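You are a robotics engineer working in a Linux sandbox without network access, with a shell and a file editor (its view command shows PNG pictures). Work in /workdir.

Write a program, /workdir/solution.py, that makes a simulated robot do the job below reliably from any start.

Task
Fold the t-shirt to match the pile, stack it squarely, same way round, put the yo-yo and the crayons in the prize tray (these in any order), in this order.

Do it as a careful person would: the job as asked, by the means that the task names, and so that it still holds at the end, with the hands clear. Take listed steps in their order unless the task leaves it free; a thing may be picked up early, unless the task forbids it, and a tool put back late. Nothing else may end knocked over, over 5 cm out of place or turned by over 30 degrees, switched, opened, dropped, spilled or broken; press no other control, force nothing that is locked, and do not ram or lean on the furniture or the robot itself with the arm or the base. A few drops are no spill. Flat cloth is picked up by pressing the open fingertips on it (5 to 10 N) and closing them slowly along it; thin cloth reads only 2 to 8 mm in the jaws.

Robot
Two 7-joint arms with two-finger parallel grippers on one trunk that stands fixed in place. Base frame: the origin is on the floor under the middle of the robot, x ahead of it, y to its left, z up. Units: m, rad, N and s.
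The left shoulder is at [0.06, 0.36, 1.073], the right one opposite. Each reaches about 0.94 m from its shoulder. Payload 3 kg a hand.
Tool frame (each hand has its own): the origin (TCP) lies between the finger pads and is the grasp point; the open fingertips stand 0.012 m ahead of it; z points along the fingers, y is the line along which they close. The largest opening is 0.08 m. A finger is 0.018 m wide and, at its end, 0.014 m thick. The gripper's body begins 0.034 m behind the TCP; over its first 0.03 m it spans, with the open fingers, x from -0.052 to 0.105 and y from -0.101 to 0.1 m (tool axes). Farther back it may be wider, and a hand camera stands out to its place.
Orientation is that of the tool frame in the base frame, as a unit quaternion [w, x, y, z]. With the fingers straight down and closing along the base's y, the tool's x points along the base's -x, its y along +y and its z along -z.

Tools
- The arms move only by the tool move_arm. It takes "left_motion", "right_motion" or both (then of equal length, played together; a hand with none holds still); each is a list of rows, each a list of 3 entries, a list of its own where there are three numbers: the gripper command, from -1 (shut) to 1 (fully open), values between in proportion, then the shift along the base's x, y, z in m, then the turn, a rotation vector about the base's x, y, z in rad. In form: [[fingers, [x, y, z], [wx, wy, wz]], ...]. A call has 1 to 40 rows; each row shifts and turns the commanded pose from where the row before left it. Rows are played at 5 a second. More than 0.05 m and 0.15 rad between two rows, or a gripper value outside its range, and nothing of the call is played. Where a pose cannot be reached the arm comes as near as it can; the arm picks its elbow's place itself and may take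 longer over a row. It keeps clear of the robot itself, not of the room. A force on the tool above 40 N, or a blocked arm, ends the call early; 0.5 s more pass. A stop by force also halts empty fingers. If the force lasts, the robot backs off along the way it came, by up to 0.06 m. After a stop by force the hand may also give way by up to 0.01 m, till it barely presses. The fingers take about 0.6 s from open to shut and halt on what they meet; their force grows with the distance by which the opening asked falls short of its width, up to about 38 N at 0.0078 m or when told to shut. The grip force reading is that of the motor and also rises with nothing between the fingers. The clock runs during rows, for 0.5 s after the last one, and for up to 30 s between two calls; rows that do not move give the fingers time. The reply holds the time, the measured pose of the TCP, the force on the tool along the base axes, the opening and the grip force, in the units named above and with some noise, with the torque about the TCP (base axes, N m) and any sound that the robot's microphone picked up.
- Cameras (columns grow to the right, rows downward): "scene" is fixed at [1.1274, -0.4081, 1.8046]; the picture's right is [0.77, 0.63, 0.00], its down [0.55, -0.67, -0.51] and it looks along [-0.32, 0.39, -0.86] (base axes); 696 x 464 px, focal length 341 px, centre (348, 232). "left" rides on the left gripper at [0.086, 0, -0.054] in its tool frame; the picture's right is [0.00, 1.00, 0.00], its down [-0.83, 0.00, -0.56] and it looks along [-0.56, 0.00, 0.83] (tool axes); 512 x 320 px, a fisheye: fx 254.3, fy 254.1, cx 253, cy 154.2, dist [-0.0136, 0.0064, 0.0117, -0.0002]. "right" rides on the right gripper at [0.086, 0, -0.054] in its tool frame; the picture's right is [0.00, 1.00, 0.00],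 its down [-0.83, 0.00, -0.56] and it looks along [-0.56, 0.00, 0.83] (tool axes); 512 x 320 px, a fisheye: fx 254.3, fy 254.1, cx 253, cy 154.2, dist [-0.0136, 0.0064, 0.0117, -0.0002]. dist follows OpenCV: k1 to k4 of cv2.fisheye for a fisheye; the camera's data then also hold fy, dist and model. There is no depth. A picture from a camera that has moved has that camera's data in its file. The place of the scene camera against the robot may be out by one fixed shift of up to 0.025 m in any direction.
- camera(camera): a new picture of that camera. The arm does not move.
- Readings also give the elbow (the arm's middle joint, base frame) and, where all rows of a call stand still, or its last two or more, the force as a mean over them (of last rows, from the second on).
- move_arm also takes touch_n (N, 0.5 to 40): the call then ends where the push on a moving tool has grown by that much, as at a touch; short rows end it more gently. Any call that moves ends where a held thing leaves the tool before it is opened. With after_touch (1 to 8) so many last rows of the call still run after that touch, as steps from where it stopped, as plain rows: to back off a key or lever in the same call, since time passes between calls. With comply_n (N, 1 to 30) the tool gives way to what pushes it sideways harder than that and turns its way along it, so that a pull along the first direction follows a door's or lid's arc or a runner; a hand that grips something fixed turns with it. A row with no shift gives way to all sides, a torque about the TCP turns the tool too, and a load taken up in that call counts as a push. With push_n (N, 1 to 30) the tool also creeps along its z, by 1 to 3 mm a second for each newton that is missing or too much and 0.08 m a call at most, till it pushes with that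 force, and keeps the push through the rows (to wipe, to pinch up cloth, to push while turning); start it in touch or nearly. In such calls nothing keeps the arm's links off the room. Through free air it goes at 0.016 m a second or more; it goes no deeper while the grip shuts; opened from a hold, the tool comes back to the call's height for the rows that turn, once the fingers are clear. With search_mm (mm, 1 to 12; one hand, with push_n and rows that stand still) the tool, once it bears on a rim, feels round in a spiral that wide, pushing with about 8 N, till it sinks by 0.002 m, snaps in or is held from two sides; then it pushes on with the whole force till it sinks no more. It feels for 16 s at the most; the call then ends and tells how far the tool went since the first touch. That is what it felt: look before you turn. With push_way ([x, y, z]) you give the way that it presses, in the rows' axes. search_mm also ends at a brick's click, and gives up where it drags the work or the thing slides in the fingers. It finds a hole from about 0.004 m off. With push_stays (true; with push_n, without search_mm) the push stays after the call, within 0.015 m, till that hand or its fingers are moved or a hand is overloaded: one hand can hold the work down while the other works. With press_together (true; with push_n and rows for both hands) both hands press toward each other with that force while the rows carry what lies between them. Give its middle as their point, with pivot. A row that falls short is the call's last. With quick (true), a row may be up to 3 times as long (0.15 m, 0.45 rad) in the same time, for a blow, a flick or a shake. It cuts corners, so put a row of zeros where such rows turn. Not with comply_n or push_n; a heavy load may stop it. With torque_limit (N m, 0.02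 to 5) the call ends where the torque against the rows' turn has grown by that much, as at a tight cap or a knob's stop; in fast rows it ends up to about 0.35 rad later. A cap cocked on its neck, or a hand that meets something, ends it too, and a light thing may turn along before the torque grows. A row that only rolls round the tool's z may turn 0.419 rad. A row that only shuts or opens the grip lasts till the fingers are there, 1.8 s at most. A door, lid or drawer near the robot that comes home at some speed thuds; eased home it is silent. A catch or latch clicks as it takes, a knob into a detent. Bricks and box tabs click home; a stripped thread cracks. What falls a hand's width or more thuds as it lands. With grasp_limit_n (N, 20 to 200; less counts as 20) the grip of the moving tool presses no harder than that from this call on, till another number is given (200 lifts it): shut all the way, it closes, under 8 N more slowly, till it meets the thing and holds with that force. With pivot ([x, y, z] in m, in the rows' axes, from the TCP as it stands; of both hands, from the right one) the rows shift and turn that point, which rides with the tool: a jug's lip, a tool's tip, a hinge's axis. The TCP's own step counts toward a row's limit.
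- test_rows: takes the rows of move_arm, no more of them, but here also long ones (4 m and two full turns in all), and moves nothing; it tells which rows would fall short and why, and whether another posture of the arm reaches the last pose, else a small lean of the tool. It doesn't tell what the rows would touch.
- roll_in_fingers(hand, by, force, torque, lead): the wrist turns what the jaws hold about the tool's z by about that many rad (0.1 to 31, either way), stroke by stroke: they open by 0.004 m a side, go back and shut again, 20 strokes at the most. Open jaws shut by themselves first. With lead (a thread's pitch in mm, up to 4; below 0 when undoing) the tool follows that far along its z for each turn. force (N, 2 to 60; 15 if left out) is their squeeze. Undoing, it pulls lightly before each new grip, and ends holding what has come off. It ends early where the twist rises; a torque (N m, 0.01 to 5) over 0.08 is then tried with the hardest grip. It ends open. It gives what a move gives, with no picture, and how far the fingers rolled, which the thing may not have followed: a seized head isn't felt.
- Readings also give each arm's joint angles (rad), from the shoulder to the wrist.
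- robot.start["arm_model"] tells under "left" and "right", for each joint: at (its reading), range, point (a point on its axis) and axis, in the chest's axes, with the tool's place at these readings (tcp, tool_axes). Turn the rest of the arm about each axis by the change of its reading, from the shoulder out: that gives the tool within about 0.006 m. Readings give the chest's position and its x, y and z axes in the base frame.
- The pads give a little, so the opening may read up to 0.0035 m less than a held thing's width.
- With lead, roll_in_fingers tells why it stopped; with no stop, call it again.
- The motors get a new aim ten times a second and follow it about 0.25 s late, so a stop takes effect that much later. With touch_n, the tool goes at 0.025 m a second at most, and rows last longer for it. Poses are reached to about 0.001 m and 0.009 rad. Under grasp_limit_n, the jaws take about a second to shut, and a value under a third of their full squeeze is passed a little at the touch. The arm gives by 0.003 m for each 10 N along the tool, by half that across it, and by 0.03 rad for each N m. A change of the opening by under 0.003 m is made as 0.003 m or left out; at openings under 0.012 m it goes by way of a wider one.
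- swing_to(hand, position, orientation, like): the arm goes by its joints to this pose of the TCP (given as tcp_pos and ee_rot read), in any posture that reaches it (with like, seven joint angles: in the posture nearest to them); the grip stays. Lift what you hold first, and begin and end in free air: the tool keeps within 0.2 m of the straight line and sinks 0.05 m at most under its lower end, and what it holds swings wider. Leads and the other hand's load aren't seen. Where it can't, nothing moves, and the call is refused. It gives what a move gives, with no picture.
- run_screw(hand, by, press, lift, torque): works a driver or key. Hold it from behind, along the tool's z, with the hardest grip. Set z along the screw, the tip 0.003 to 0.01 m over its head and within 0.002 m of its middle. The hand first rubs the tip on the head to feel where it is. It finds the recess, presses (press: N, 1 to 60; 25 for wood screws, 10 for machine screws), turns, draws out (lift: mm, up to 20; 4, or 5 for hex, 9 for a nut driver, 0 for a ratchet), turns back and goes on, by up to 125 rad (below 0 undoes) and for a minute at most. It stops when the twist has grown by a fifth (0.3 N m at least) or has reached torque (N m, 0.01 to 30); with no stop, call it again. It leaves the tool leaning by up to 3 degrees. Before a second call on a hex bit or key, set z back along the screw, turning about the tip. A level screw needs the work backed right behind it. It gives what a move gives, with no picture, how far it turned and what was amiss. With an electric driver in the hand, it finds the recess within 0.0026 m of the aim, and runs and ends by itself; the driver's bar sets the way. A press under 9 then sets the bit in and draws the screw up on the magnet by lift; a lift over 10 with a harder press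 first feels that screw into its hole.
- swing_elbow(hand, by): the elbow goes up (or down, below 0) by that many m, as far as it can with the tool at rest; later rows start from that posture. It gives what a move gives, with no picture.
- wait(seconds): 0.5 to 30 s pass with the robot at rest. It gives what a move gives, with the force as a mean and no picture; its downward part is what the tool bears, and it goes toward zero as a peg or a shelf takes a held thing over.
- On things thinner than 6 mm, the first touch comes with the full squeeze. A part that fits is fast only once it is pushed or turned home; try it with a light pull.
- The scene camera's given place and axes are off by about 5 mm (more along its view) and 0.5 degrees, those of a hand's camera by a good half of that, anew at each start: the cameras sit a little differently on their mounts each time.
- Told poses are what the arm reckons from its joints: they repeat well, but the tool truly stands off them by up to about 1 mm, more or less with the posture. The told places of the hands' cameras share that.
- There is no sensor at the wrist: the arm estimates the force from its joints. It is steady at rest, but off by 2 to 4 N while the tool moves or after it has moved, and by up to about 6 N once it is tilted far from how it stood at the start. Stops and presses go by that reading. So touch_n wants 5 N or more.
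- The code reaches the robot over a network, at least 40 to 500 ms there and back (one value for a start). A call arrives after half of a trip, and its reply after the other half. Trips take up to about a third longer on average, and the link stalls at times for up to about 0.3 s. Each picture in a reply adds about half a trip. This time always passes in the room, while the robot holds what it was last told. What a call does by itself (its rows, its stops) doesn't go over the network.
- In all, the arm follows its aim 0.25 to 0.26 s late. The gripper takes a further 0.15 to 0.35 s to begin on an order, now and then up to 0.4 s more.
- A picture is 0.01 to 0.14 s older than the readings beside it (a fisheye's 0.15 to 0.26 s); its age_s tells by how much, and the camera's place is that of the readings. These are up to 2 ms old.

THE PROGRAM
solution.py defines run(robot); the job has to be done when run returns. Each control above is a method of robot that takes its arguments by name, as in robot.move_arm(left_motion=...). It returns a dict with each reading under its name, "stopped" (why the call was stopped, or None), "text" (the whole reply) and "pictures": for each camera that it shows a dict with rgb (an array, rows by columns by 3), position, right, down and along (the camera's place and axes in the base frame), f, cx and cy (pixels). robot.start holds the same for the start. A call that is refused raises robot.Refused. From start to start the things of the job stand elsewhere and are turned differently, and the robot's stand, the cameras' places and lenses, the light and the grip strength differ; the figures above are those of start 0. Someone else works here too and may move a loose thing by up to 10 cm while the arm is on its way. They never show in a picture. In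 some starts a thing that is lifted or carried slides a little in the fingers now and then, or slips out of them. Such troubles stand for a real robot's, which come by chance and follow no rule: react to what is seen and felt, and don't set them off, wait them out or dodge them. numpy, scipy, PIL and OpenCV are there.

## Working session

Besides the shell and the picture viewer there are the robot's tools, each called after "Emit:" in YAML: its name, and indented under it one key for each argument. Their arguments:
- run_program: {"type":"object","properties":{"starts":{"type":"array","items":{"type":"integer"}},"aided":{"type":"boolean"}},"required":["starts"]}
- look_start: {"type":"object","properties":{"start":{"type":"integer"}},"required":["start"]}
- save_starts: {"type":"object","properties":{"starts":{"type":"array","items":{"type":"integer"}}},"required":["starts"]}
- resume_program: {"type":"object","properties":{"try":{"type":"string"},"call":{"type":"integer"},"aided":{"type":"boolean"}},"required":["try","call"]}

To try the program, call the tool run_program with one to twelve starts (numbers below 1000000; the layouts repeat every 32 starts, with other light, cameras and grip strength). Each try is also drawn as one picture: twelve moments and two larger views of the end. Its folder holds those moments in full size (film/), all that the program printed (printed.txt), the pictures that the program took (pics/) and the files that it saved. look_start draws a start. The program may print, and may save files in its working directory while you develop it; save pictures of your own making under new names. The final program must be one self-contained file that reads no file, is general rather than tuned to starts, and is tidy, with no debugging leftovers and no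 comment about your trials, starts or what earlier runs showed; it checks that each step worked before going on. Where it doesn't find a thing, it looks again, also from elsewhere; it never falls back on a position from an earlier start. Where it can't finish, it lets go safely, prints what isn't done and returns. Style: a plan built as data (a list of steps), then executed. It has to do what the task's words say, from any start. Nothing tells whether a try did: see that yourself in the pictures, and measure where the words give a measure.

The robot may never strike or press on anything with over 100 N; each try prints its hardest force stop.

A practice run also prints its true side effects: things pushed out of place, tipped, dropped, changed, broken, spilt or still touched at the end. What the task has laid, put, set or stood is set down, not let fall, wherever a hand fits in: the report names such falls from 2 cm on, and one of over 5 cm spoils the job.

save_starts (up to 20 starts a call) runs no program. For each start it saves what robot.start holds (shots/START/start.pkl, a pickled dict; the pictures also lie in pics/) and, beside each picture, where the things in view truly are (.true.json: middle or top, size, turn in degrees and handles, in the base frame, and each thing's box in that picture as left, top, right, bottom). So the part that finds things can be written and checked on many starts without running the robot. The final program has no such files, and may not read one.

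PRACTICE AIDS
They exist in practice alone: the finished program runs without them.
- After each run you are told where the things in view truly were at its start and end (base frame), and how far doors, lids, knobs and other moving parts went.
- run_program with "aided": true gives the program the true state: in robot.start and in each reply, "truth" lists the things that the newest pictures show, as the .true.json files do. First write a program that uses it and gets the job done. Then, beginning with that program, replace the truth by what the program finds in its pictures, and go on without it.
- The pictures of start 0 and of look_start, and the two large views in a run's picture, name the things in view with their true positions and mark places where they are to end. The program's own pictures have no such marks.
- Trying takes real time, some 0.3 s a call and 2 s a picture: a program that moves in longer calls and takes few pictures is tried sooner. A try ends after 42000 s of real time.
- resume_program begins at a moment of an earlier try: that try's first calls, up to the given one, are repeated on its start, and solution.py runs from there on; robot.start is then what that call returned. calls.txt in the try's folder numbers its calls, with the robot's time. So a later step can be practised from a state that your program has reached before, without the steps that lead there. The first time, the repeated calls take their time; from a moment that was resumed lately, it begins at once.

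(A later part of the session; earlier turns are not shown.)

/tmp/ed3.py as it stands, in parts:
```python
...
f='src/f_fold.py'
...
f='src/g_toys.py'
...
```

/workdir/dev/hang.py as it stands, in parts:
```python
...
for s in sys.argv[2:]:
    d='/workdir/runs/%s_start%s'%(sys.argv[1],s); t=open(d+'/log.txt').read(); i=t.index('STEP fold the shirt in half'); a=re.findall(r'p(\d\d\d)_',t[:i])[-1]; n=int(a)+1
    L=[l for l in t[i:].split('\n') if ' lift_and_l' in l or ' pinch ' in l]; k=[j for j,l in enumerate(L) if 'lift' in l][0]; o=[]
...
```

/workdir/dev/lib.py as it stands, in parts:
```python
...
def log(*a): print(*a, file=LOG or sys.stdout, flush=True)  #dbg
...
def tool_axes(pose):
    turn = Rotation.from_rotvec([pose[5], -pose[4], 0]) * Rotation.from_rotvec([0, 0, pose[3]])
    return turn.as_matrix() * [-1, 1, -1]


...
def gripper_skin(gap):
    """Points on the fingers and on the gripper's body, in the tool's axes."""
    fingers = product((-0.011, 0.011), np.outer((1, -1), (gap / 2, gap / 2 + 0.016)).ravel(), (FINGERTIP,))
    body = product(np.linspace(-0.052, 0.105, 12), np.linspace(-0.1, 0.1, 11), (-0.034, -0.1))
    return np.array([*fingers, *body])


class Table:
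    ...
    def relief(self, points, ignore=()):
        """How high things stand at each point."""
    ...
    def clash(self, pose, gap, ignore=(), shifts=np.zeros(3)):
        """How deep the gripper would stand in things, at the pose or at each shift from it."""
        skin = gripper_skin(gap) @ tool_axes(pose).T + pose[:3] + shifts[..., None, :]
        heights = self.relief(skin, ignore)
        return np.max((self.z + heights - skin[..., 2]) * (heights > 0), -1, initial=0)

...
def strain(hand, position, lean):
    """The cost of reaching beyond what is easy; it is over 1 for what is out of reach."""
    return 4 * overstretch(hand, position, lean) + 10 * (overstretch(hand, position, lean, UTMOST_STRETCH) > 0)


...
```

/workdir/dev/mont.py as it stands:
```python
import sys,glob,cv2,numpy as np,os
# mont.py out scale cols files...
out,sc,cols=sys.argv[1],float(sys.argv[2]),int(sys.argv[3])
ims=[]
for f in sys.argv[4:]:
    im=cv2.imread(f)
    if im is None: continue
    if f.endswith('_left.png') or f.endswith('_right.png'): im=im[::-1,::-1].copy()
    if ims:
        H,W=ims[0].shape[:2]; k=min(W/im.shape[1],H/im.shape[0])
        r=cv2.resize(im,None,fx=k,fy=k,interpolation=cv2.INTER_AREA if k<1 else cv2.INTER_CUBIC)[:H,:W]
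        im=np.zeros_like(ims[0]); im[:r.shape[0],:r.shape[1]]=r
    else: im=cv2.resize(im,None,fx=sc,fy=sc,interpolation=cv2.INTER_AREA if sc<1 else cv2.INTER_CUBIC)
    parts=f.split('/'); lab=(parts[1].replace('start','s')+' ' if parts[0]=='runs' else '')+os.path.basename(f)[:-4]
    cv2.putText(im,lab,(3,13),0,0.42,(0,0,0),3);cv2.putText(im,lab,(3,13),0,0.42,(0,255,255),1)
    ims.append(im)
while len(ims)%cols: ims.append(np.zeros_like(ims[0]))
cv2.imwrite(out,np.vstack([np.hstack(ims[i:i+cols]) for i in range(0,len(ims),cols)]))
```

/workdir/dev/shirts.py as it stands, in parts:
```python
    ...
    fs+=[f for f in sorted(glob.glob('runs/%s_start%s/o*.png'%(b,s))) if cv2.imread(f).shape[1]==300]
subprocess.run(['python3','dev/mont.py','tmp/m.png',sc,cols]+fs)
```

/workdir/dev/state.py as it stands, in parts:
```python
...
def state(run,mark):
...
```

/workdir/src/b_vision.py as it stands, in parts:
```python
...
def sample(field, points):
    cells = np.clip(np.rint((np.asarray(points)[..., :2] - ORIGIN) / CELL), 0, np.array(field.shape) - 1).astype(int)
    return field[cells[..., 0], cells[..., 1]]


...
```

View /workdir/tmp/m.png

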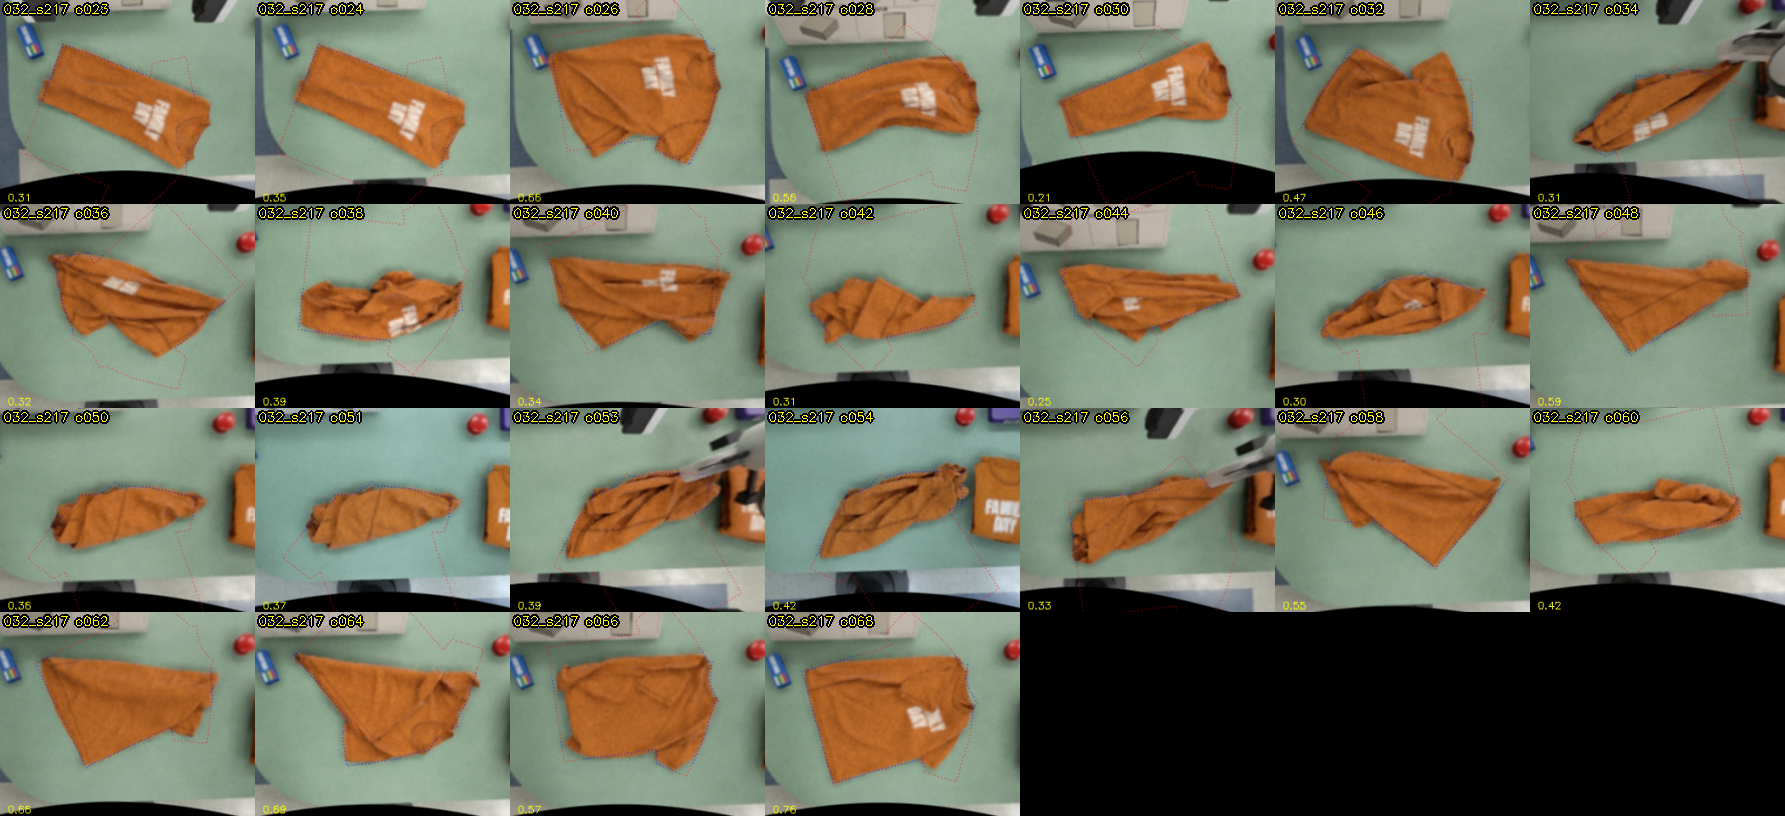

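```bash
cd /workdir && sed -n '/^class Corner/,$p' src/b_vision.py; grep -n "^[A-Z_, ]* = " src/b_vision.py; cat > tmp/t.py <<'EOF'
import sys; sys.path.insert(0,'/workdir/dev')
from state import *
for run,press in (('032_start219',[0.664,0.121,0.781,-3.519,0.651,-0.258]),('032_start215',[0.831,0.737,0.772,-2.687,0.629,0.308])):
    j=state(run,'trouble no hand'); T=j.table; press=np.array(press)
    skin=gripper_skin(0)@tool_axes(press).T+press[:3]; h=T.relief(skin,['crayons']); d=(T.z+h-skin[:,2])*(h>0)
    print(run,strain('left',press[:3],press[4:]),T.clash(press,0,['crayons']),sample(T.from_fixtures,press[:2]),[(gripper_skin(0)[i],h[i].round(3),d[i].round(3)) for i in np.argsort(-d)[:3]])
EOF
python3 tmp/t.py; python3 dev/t_top.py 0.8 032_start219 032_start360; grep -B12 "trouble something" runs/032_start360/log.txt | sed 's/ q\[[^]]*\]//g' | cut -c1-170
```

```text
class Corner:
    """A corner of an outline. Its sharpness runs from 0 (none) over 0.7 (square) to 1."""
    index: int
    place: np.ndarray
    pointing: np.ndarray
    sharpness: float

    @property
    def grip(self):
        return self.place - self.pointing * np.interp(self.sharpness, (0.75, 0.95), (0.02, 0.035))


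def corners_of(outline, trusted):
    pointing = (unit(outline - np.roll(outline, 7, 0)) + unit(outline - np.roll(outline, -7, 0))) / 2
    sharpness = (pointing * turned(edge_directions(outline, 7), -np.pi / 2)).sum(1)
    peaks = (sharpness == ndimage.maximum_filter1d(sharpness, 9, mode='wrap')) & (sharpness > 0.1) & trusted
    return [Corner(i, outline[i], unit(pointing[i]), sharpness[i]) for i in np.flatnonzero(peaks)]


class Shirt:
    """The shirt as it lies: its outline, and the flat pattern laid over it where the two agree best."""

    def __init__(self, blob, view, hidden, expected=None):
        self.blob, self.middle = blob, GRID[blob].mean(0)
        self.outline = outline_of(blob)
        self.true_edge = sample(depth(hidden), self.outline) < -0.008
        self.points, self.edges = self.outline[self.true_edge], edge_directions(self.outline)[self.true_edge]
        self.tree = cKDTree(np.hstack([self.points, EDGE_WEIGHT * self.edges]))
        self.corners, self.letters = corners_of(self.outline, self.true_edge), lettering(blob, view)
        self.face_up = len(self.letters) * CELL ** 2 > 0.1 * PRINT_AREA
        fits = [self.refined(*guess) for guess in ([expected] if expected else self.guesses())]
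        self.adopt(*max(fits, key=lambda fit: self.merit(*fit)))
        self.recognised = self.merit(self.neck, self.angle) > (0.25 if expected else 0.55)

    def adopt(self, neck, angle):
        self.neck, self.angle = neck, angle
        from_hidden_edge = cKDTree(self.outline[~self.true_edge]).query(self.place(PATTERN))[0]
        self.gaps = np.minimum(self.matches(neck, angle)[0], from_hidden_edge)

    def guesses(self):
        """Each pair of parallel bits of outline and pattern votes for a place of the neck."""
        found = []
        for angle in np.radians(np.arange(0, 360, 5)):
            seen, own = np.nonzero(self.edges @ turned(PATTERN_EDGES, angle).T > 0.98)
            necks = self.points[seen] - turned(PATTERN, angle)[own] - self.middle
            votes = ndimage.gaussian_filter(np.histogram2d(*necks.T, 100, [[-0.5, 0.5]] * 2)[0], 1.0)
            best = np.array(np.unravel_index(votes.argmax(), votes.shape))
            found.append((votes.max(), self.middle + best * 0.01 - 0.495, angle))
        return [guess[1:] for guess in sorted(found, key=lambda guess: -guess[0])[:24]]

    def matches(self, neck, angle):
        return self.tree.query(np.hstack([neck + turned(PATTERN, angle), EDGE_WEIGHT * turned(PATTERN_EDGES, angle)]))

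    def refined(self, neck, angle):
        for tolerance in (0.025, 0.02, 0.015, 0.015, 0.012, 0.012):
            gaps, nearest = self.matches(neck, angle)
            arms, normals = turned(PATTERN, angle), turned(PATTERN_EDGES, angle + np.pi / 2)
            weights = np.exp(-(gaps / tolerance) ** 2 / 2)
            errors = ((self.points[nearest] - neck - arms) * normals).sum(1)
            slopes = np.c_[normals, (turned(arms, np.pi / 2) * normals).sum(1)]
            step = np.linalg.solve(slopes.T * weights @ slopes + np.diag([1, 1, 0.05]), slopes.T @ (weights * errors))
            neck, angle = neck + step[:2], angle + step[2]
        return neck, wrap(angle)

    def merit(self, neck, angle):
        """The length of outline that agrees, less what speaks against this fit."""
        agreed = np.exp(-(self.matches(neck, angle)[0] / 0.009) ** 2 / 2).sum()
        polygon = np.float32(PATTERN[::3])
        astray = sum(cv2.pointPolygonTest(polygon, p.tolist(), True) < -0.025 for p in turned(self.points - neck, -angle))
        misprint = length(neck + turned(PRINT_MIDDLE, angle) - self.letters.mean(0)) if self.face_up else 0
        return 0.005 * (agreed - 0.5 * astray) - 3 * max(0, misprint - 0.04)

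    def place(self, points):
        return self.neck + turned(points, self.angle)

    def inside(self, place, margin=0.012):
        """The nearest place that lies at least that far within the cloth."""
        places = GRID[depth(self.blob) >= margin]
        return place if length(places - place).min() < CELL else places[length(places - place).argmin()]

    def flatness(self, point, reach=0.06):
        """The share of the pattern's edge round that point which the outline shows."""
        return np.mean(self.gaps[length(PATTERN - point) < reach] < 0.02)

    def print_shows(self):
        """Whether the chest is up, with no sleeve lying on it."""
        aside = turned(self.letters - self.neck, -self.angle)[:, 1]
        return min((aside > 0).sum(), (aside < 0).sum()) * CELL ** 2 > 0.3 * PRINT_AREA

    def corner_at(self, point, within):
        """The outline's corner that best stands for that corner of the pattern, if there is one."""
        near = [c for c in self.corners if c.sharpness > 0.4 and length(c.place - self.place(point)) < within]
        return min(near, key=lambda c: length(c.place - self.place(point)) - 0.05 * c.sharpness, default=None)

    def spot(self, point):
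        """Where a point of the pattern lies, going by the outline next to it."""
        near, neck = length(PATTERN - point) < 0.07, self.neck
        for _ in range(4):
            gaps, nearest = self.matches(neck, self.angle)
            normals, weights = turned(PATTERN_EDGES, self.angle + np.pi / 2), near * np.exp(-(gaps / 0.025) ** 2)
            errors = ((self.points[nearest] - neck - turned(PATTERN, self.angle)) * normals).sum(1)
            neck = neck + np.linalg.solve(normals.T * weights @ normals + 3 * np.eye(2), normals.T @ (weights * errors))
        return neck + turned(point, self.angle)


3:CELL = 0.0025
4:ORIGIN = np.array([-0.2, -1.2])
5:GRID = ORIGIN + CELL * np.stack(np.meshgrid(np.arange(600), np.arange(960), indexing='ij'), -1)
101:HALF_PATTERN = np.array([[-0.468, 0.170], [-0.193, 0.172], [-0.202, 0.212], [-0.118, 0.264],
103:HEM, ARMPIT, CUFF, SLEEVE, SHOULDER_END, NECK_SIDE = HALF_PATTERN[:6]
104:PRINT_MIDDLE, PRINT_AREA = np.array([-0.16, 0.0]), 0.008
105:WAIST, DIAGONAL = (HEM[0] + NECK_SIDE[0]) / 2, length(SLEEVE - HEM * [1, -1])
106:PATTERN = along_edges(np.vstack([HALF_PATTERN * [1, -1], HALF_PATTERN[::-1]]), 0.005)
107:PATTERN_EDGES = edge_directions(PATTERN)
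108:EDGE_WEIGHT = 0.015
032_start219 0.0 0.016819021194520722 0.0475 [(array([ 0.105, -0.08 , -0.034]), np.float64(0.144), np.float64(0.017)), (array([ 0.048,  0.02 , -0.034]), np.float64(0.0), np.float64(-0.0)), (array([ 0.048,  0.1  , -0.034]), np.float64(0.0), np.float64(-0.0))]
032_start215 0.0 0.006124286367702347 0.1125 [(array([-0.052, -0.1  , -0.034]), np.float64(0.032), np.float64(0.006)), (array([ 0.048,  0.04 , -0.1  ]), np.float64(0.0), np.float64(-0.0)), (array([ 0.062, -0.08 , -0.034]), np.float64(0.0), np.float64(-0.0))]
146 travel     t=430.9 r=3002 l [ 0.42   0.58   1.25   0.004 -0.204 -0.002] F[0.0, -1.7, 0.0] w26.4 r [ 0.68  -0.601  0.821  1.446  0.003 -0.   ] F[-0.3, -1.1, 2.0] w80.1
147 carry      t=434.7 r=3005 r [ 0.68  -0.601  0.763  1.446  0.003 -0.   ] F[-0.8, -1.1, 2.8] w80.1  
148 p033_right
   between 188 2
149 carry      t=438.1 r=3009 r [ 0.68  -0.601  0.763  1.446  0.003 -0.   ] F[-0.4, -1.8, 1.7] w39.6  
150 carry      t=442.1 r=3015 r [ 0.6   -0.62   0.804  1.391 -0.007  0.002] F[0.8, -2.1, -0.3] w39.6  
151 set_down   t=444.0 r=3017 r [ 0.6   -0.62   0.79   1.385 -0.003 -0.003] F[-1.0, -1.6, 2.2] w28.7 stopped in row 7 (right hand): the held thing left the tool; the comm
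152 set_down   t=445.6 r=3019 r [ 0.609 -0.623  0.804  1.384 -0.    -0.003] F[-0.4, 0.5, -1.5] w0.0  
153 set_down   t=449.2 r=3022 r [ 0.61  -0.624  0.775  1.392  0.003  0.003] F[0.6, -2.5, 1.2] w0.0 stopped in row 14 (right hand): the force on the tool changed by as mu 
154 set_down   t=451.0 r=3024 r [ 0.596 -0.629  0.804  1.391 -0.001 -0.006] F[0.3, -2.5, -0.3] w0.0  
155 set_down   t=454.6 r=3027 r [ 0.597 -0.629  0.775  1.387 -0.001  0.002] F[0.2, 0.5, 1.0] w0.0 stopped in row 14 (right hand): the force on the tool changed by as mu 
156 carry      t=458.6 r=3031 r [ 0.679 -0.601  0.803  1.445 -0.003  0.003] F[0.0, -0.8, 1.7] w0.0  
trouble something is in the way of the crayons
```

View /workdir/tmp/m.png

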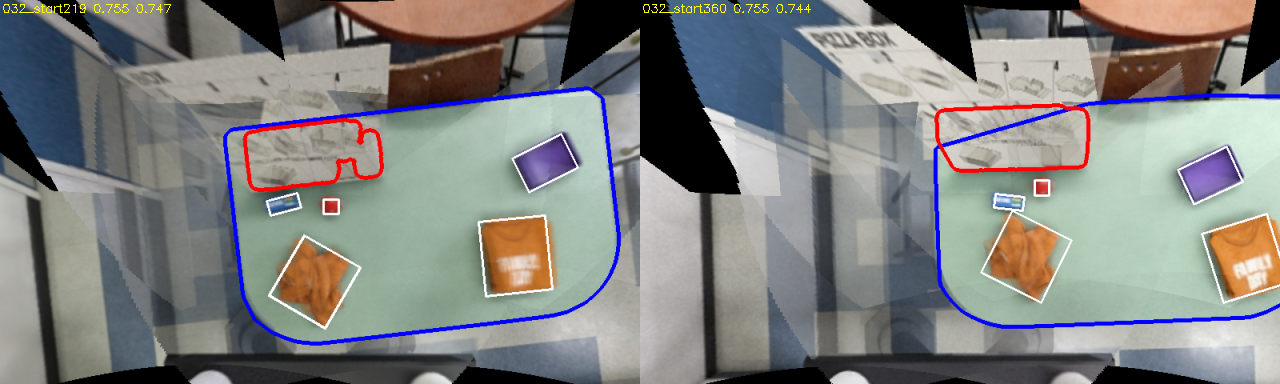

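```bash
cd /workdir && python3 - <<'EOF'
import subprocess,glob,cv2,re
def pics(s,n):
    t=open(f'runs/032_start{s}/log.txt').read(); k=int(re.search(r'p(\d\d\d)_',t[t.index('trouble forced'):])[1])
    return [f for f in sorted(glob.glob(f'runs/032_start{s}/o*.png')) if cv2.imread(f).shape[1]==300 and int(f[-7:-4])>=k][:n]
subprocess.run(['python3','dev/mont.py','tmp/m.png','0.75','8']+pics(216,16)+pics(212,4)+pics(214,4)+pics(220,4)+pics(223,4))
EOF
```

```text
(no output)
```

View /workdir/tmp/m.png

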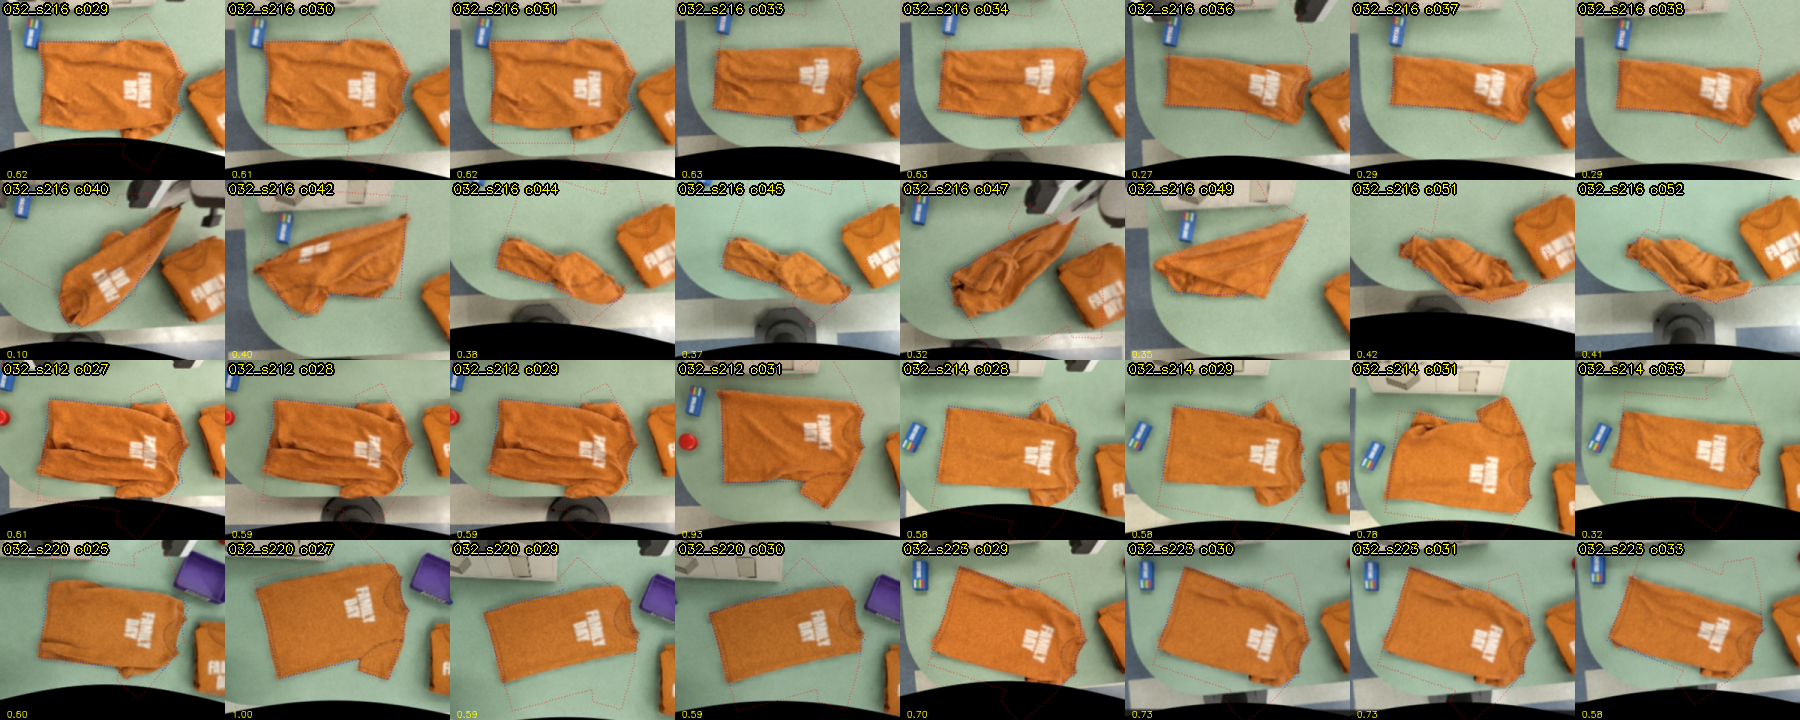

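```bash
cd /workdir
for d in runs/031_start* runs/032_start*; do echo $(basename $d) $(grep -c "^push" $d/log.txt) $(grep -h "^final" $d/log.txt | grep -v out/ | sed 's/size.*//; s/final//; s/\(\.[0-9][0-9][0-9]\)[0-9]*/\1/g'); done; ls runs/031_start212 | grep -v "png\|pkl"; cat runs/031_start212/printed.txt | cut -c1-100 | head -3; cat dev/t_push.py
```

```text
031_start212 2 [-0.014 0.006] -0.014
031_start213 2 [0.001 0.004] -0.066
031_start214 2 [-0.001 0.006] -0.054
031_start215 0
031_start216 2 [-0.015 0.005] 0.000
031_start217 2 [0. 0.004] -0.050
031_start218 2 [-0.002 0.009] -0.053
031_start219 2 [-0.013 -0.001] 0.038
031_start220 0
031_start221 2 [-0.005 0.008] -0.061
031_start222 2 [0.003 0.006] -0.073
031_start223 2 [0.003 0.001] -0.097
032_start202 2 [-0.012 0.004] 0.018
032_start212 2 [0.002 0.005] -0.060
032_start214 2 [-0.002 0.006] -0.060
032_start215 0
032_start216 2
032_start217 0
032_start219 2 [-0.015 0.003] 0.016
032_start220 0
032_start223 2 [0.006 0.002] -0.080
032_start316 2 [-0.008 0.007] -0.069
032_start336 2 [0.011 0.004] -0.217
032_start360 2 [-0.006 0.007] -0.318
calls.txt
film
log.txt
pics
printed.txt
solution.py
Trouble: a move ended early (stopped in row 5 (left hand): the held thing left the tool; the command
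Trouble: a move ended early (stopped in row 5 (right hand): the held thing left the tool; the comman
All done.
import sys,glob,re,pickle,os
sys.path.insert(0,'/workdir/dev')
from lib import *
ev=lambda s:eval(s,{'Box':Box,'array':np.array,'np':np}); A=lambda s:np.array(s.split(),float)
for d in sorted(glob.glob('/workdir/runs/%s_*'%sys.argv[1])):
    L=open(d+'/log.txt').read().split('\n'); pile=home=None; push=None
    for l in L:
        new=None
        if l.startswith('pile Box'): new=ev(l[5:]); home=home or new
        if m:=re.match(r'final \[([^\]]*)\] (\S+) size',l): new=Box(home.centre+A(m[1]),home.size,home.angle+float(m[2]))
        if m:=re.match(r'push (\w+) \[(.*)\] \[(.*)\]',l): push=(m[1],A(m[2]),A(m[3]))
        if push and ' push_pile' in l and len(push)==3: push+=(A(re.search(r'[lr] \[([^\]]*)\]',l)[1]),A(re.search(r'F\[([^\]]*)\]',l)[1].replace(',',' ')))
        if new:
            if push and len(push)>3:
                h,a,b,e,F=push; e=b; f=pile.facing(bearing((b-a)[:2])); turn=e[3]-a[3]; goal=e[:2]+turned(pile.centre-a[:2],turn); mid=f.angle+turn/2
                s=turned(goal-pile.centre,-mid); r=turned(new.centre-pile.centre,-mid)
                print(d[14:].ljust(13),h[0],'tilt %5.2f cam %s'%(a[4:]@way(f.angle),'behind' if np.cos(a[3]-f.angle)>0 else 'ahead '),'aside %6.3f'%f.local(a[:2])[1],'plan',s,'%5.2f'%turn,'got',r,'%5.2f'%(new.angle-pile.angle))
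            pile=new; push=None
```

```bash
cd /workdir && ls && wc -l src/*
```

```text
__pycache__
dev
old
pics
runs
shots
solution.py
src
start0
tmp
  111 src/a_head.py
  216 src/b_vision.py
  204 src/c_arms.py
  109 src/d_table.py
  241 src/e_work.py
  264 src/f_fold.py
  240 src/g_stack.py
  242 src/h_toys.py
   66 src/i_plan.py
 1693 total
```

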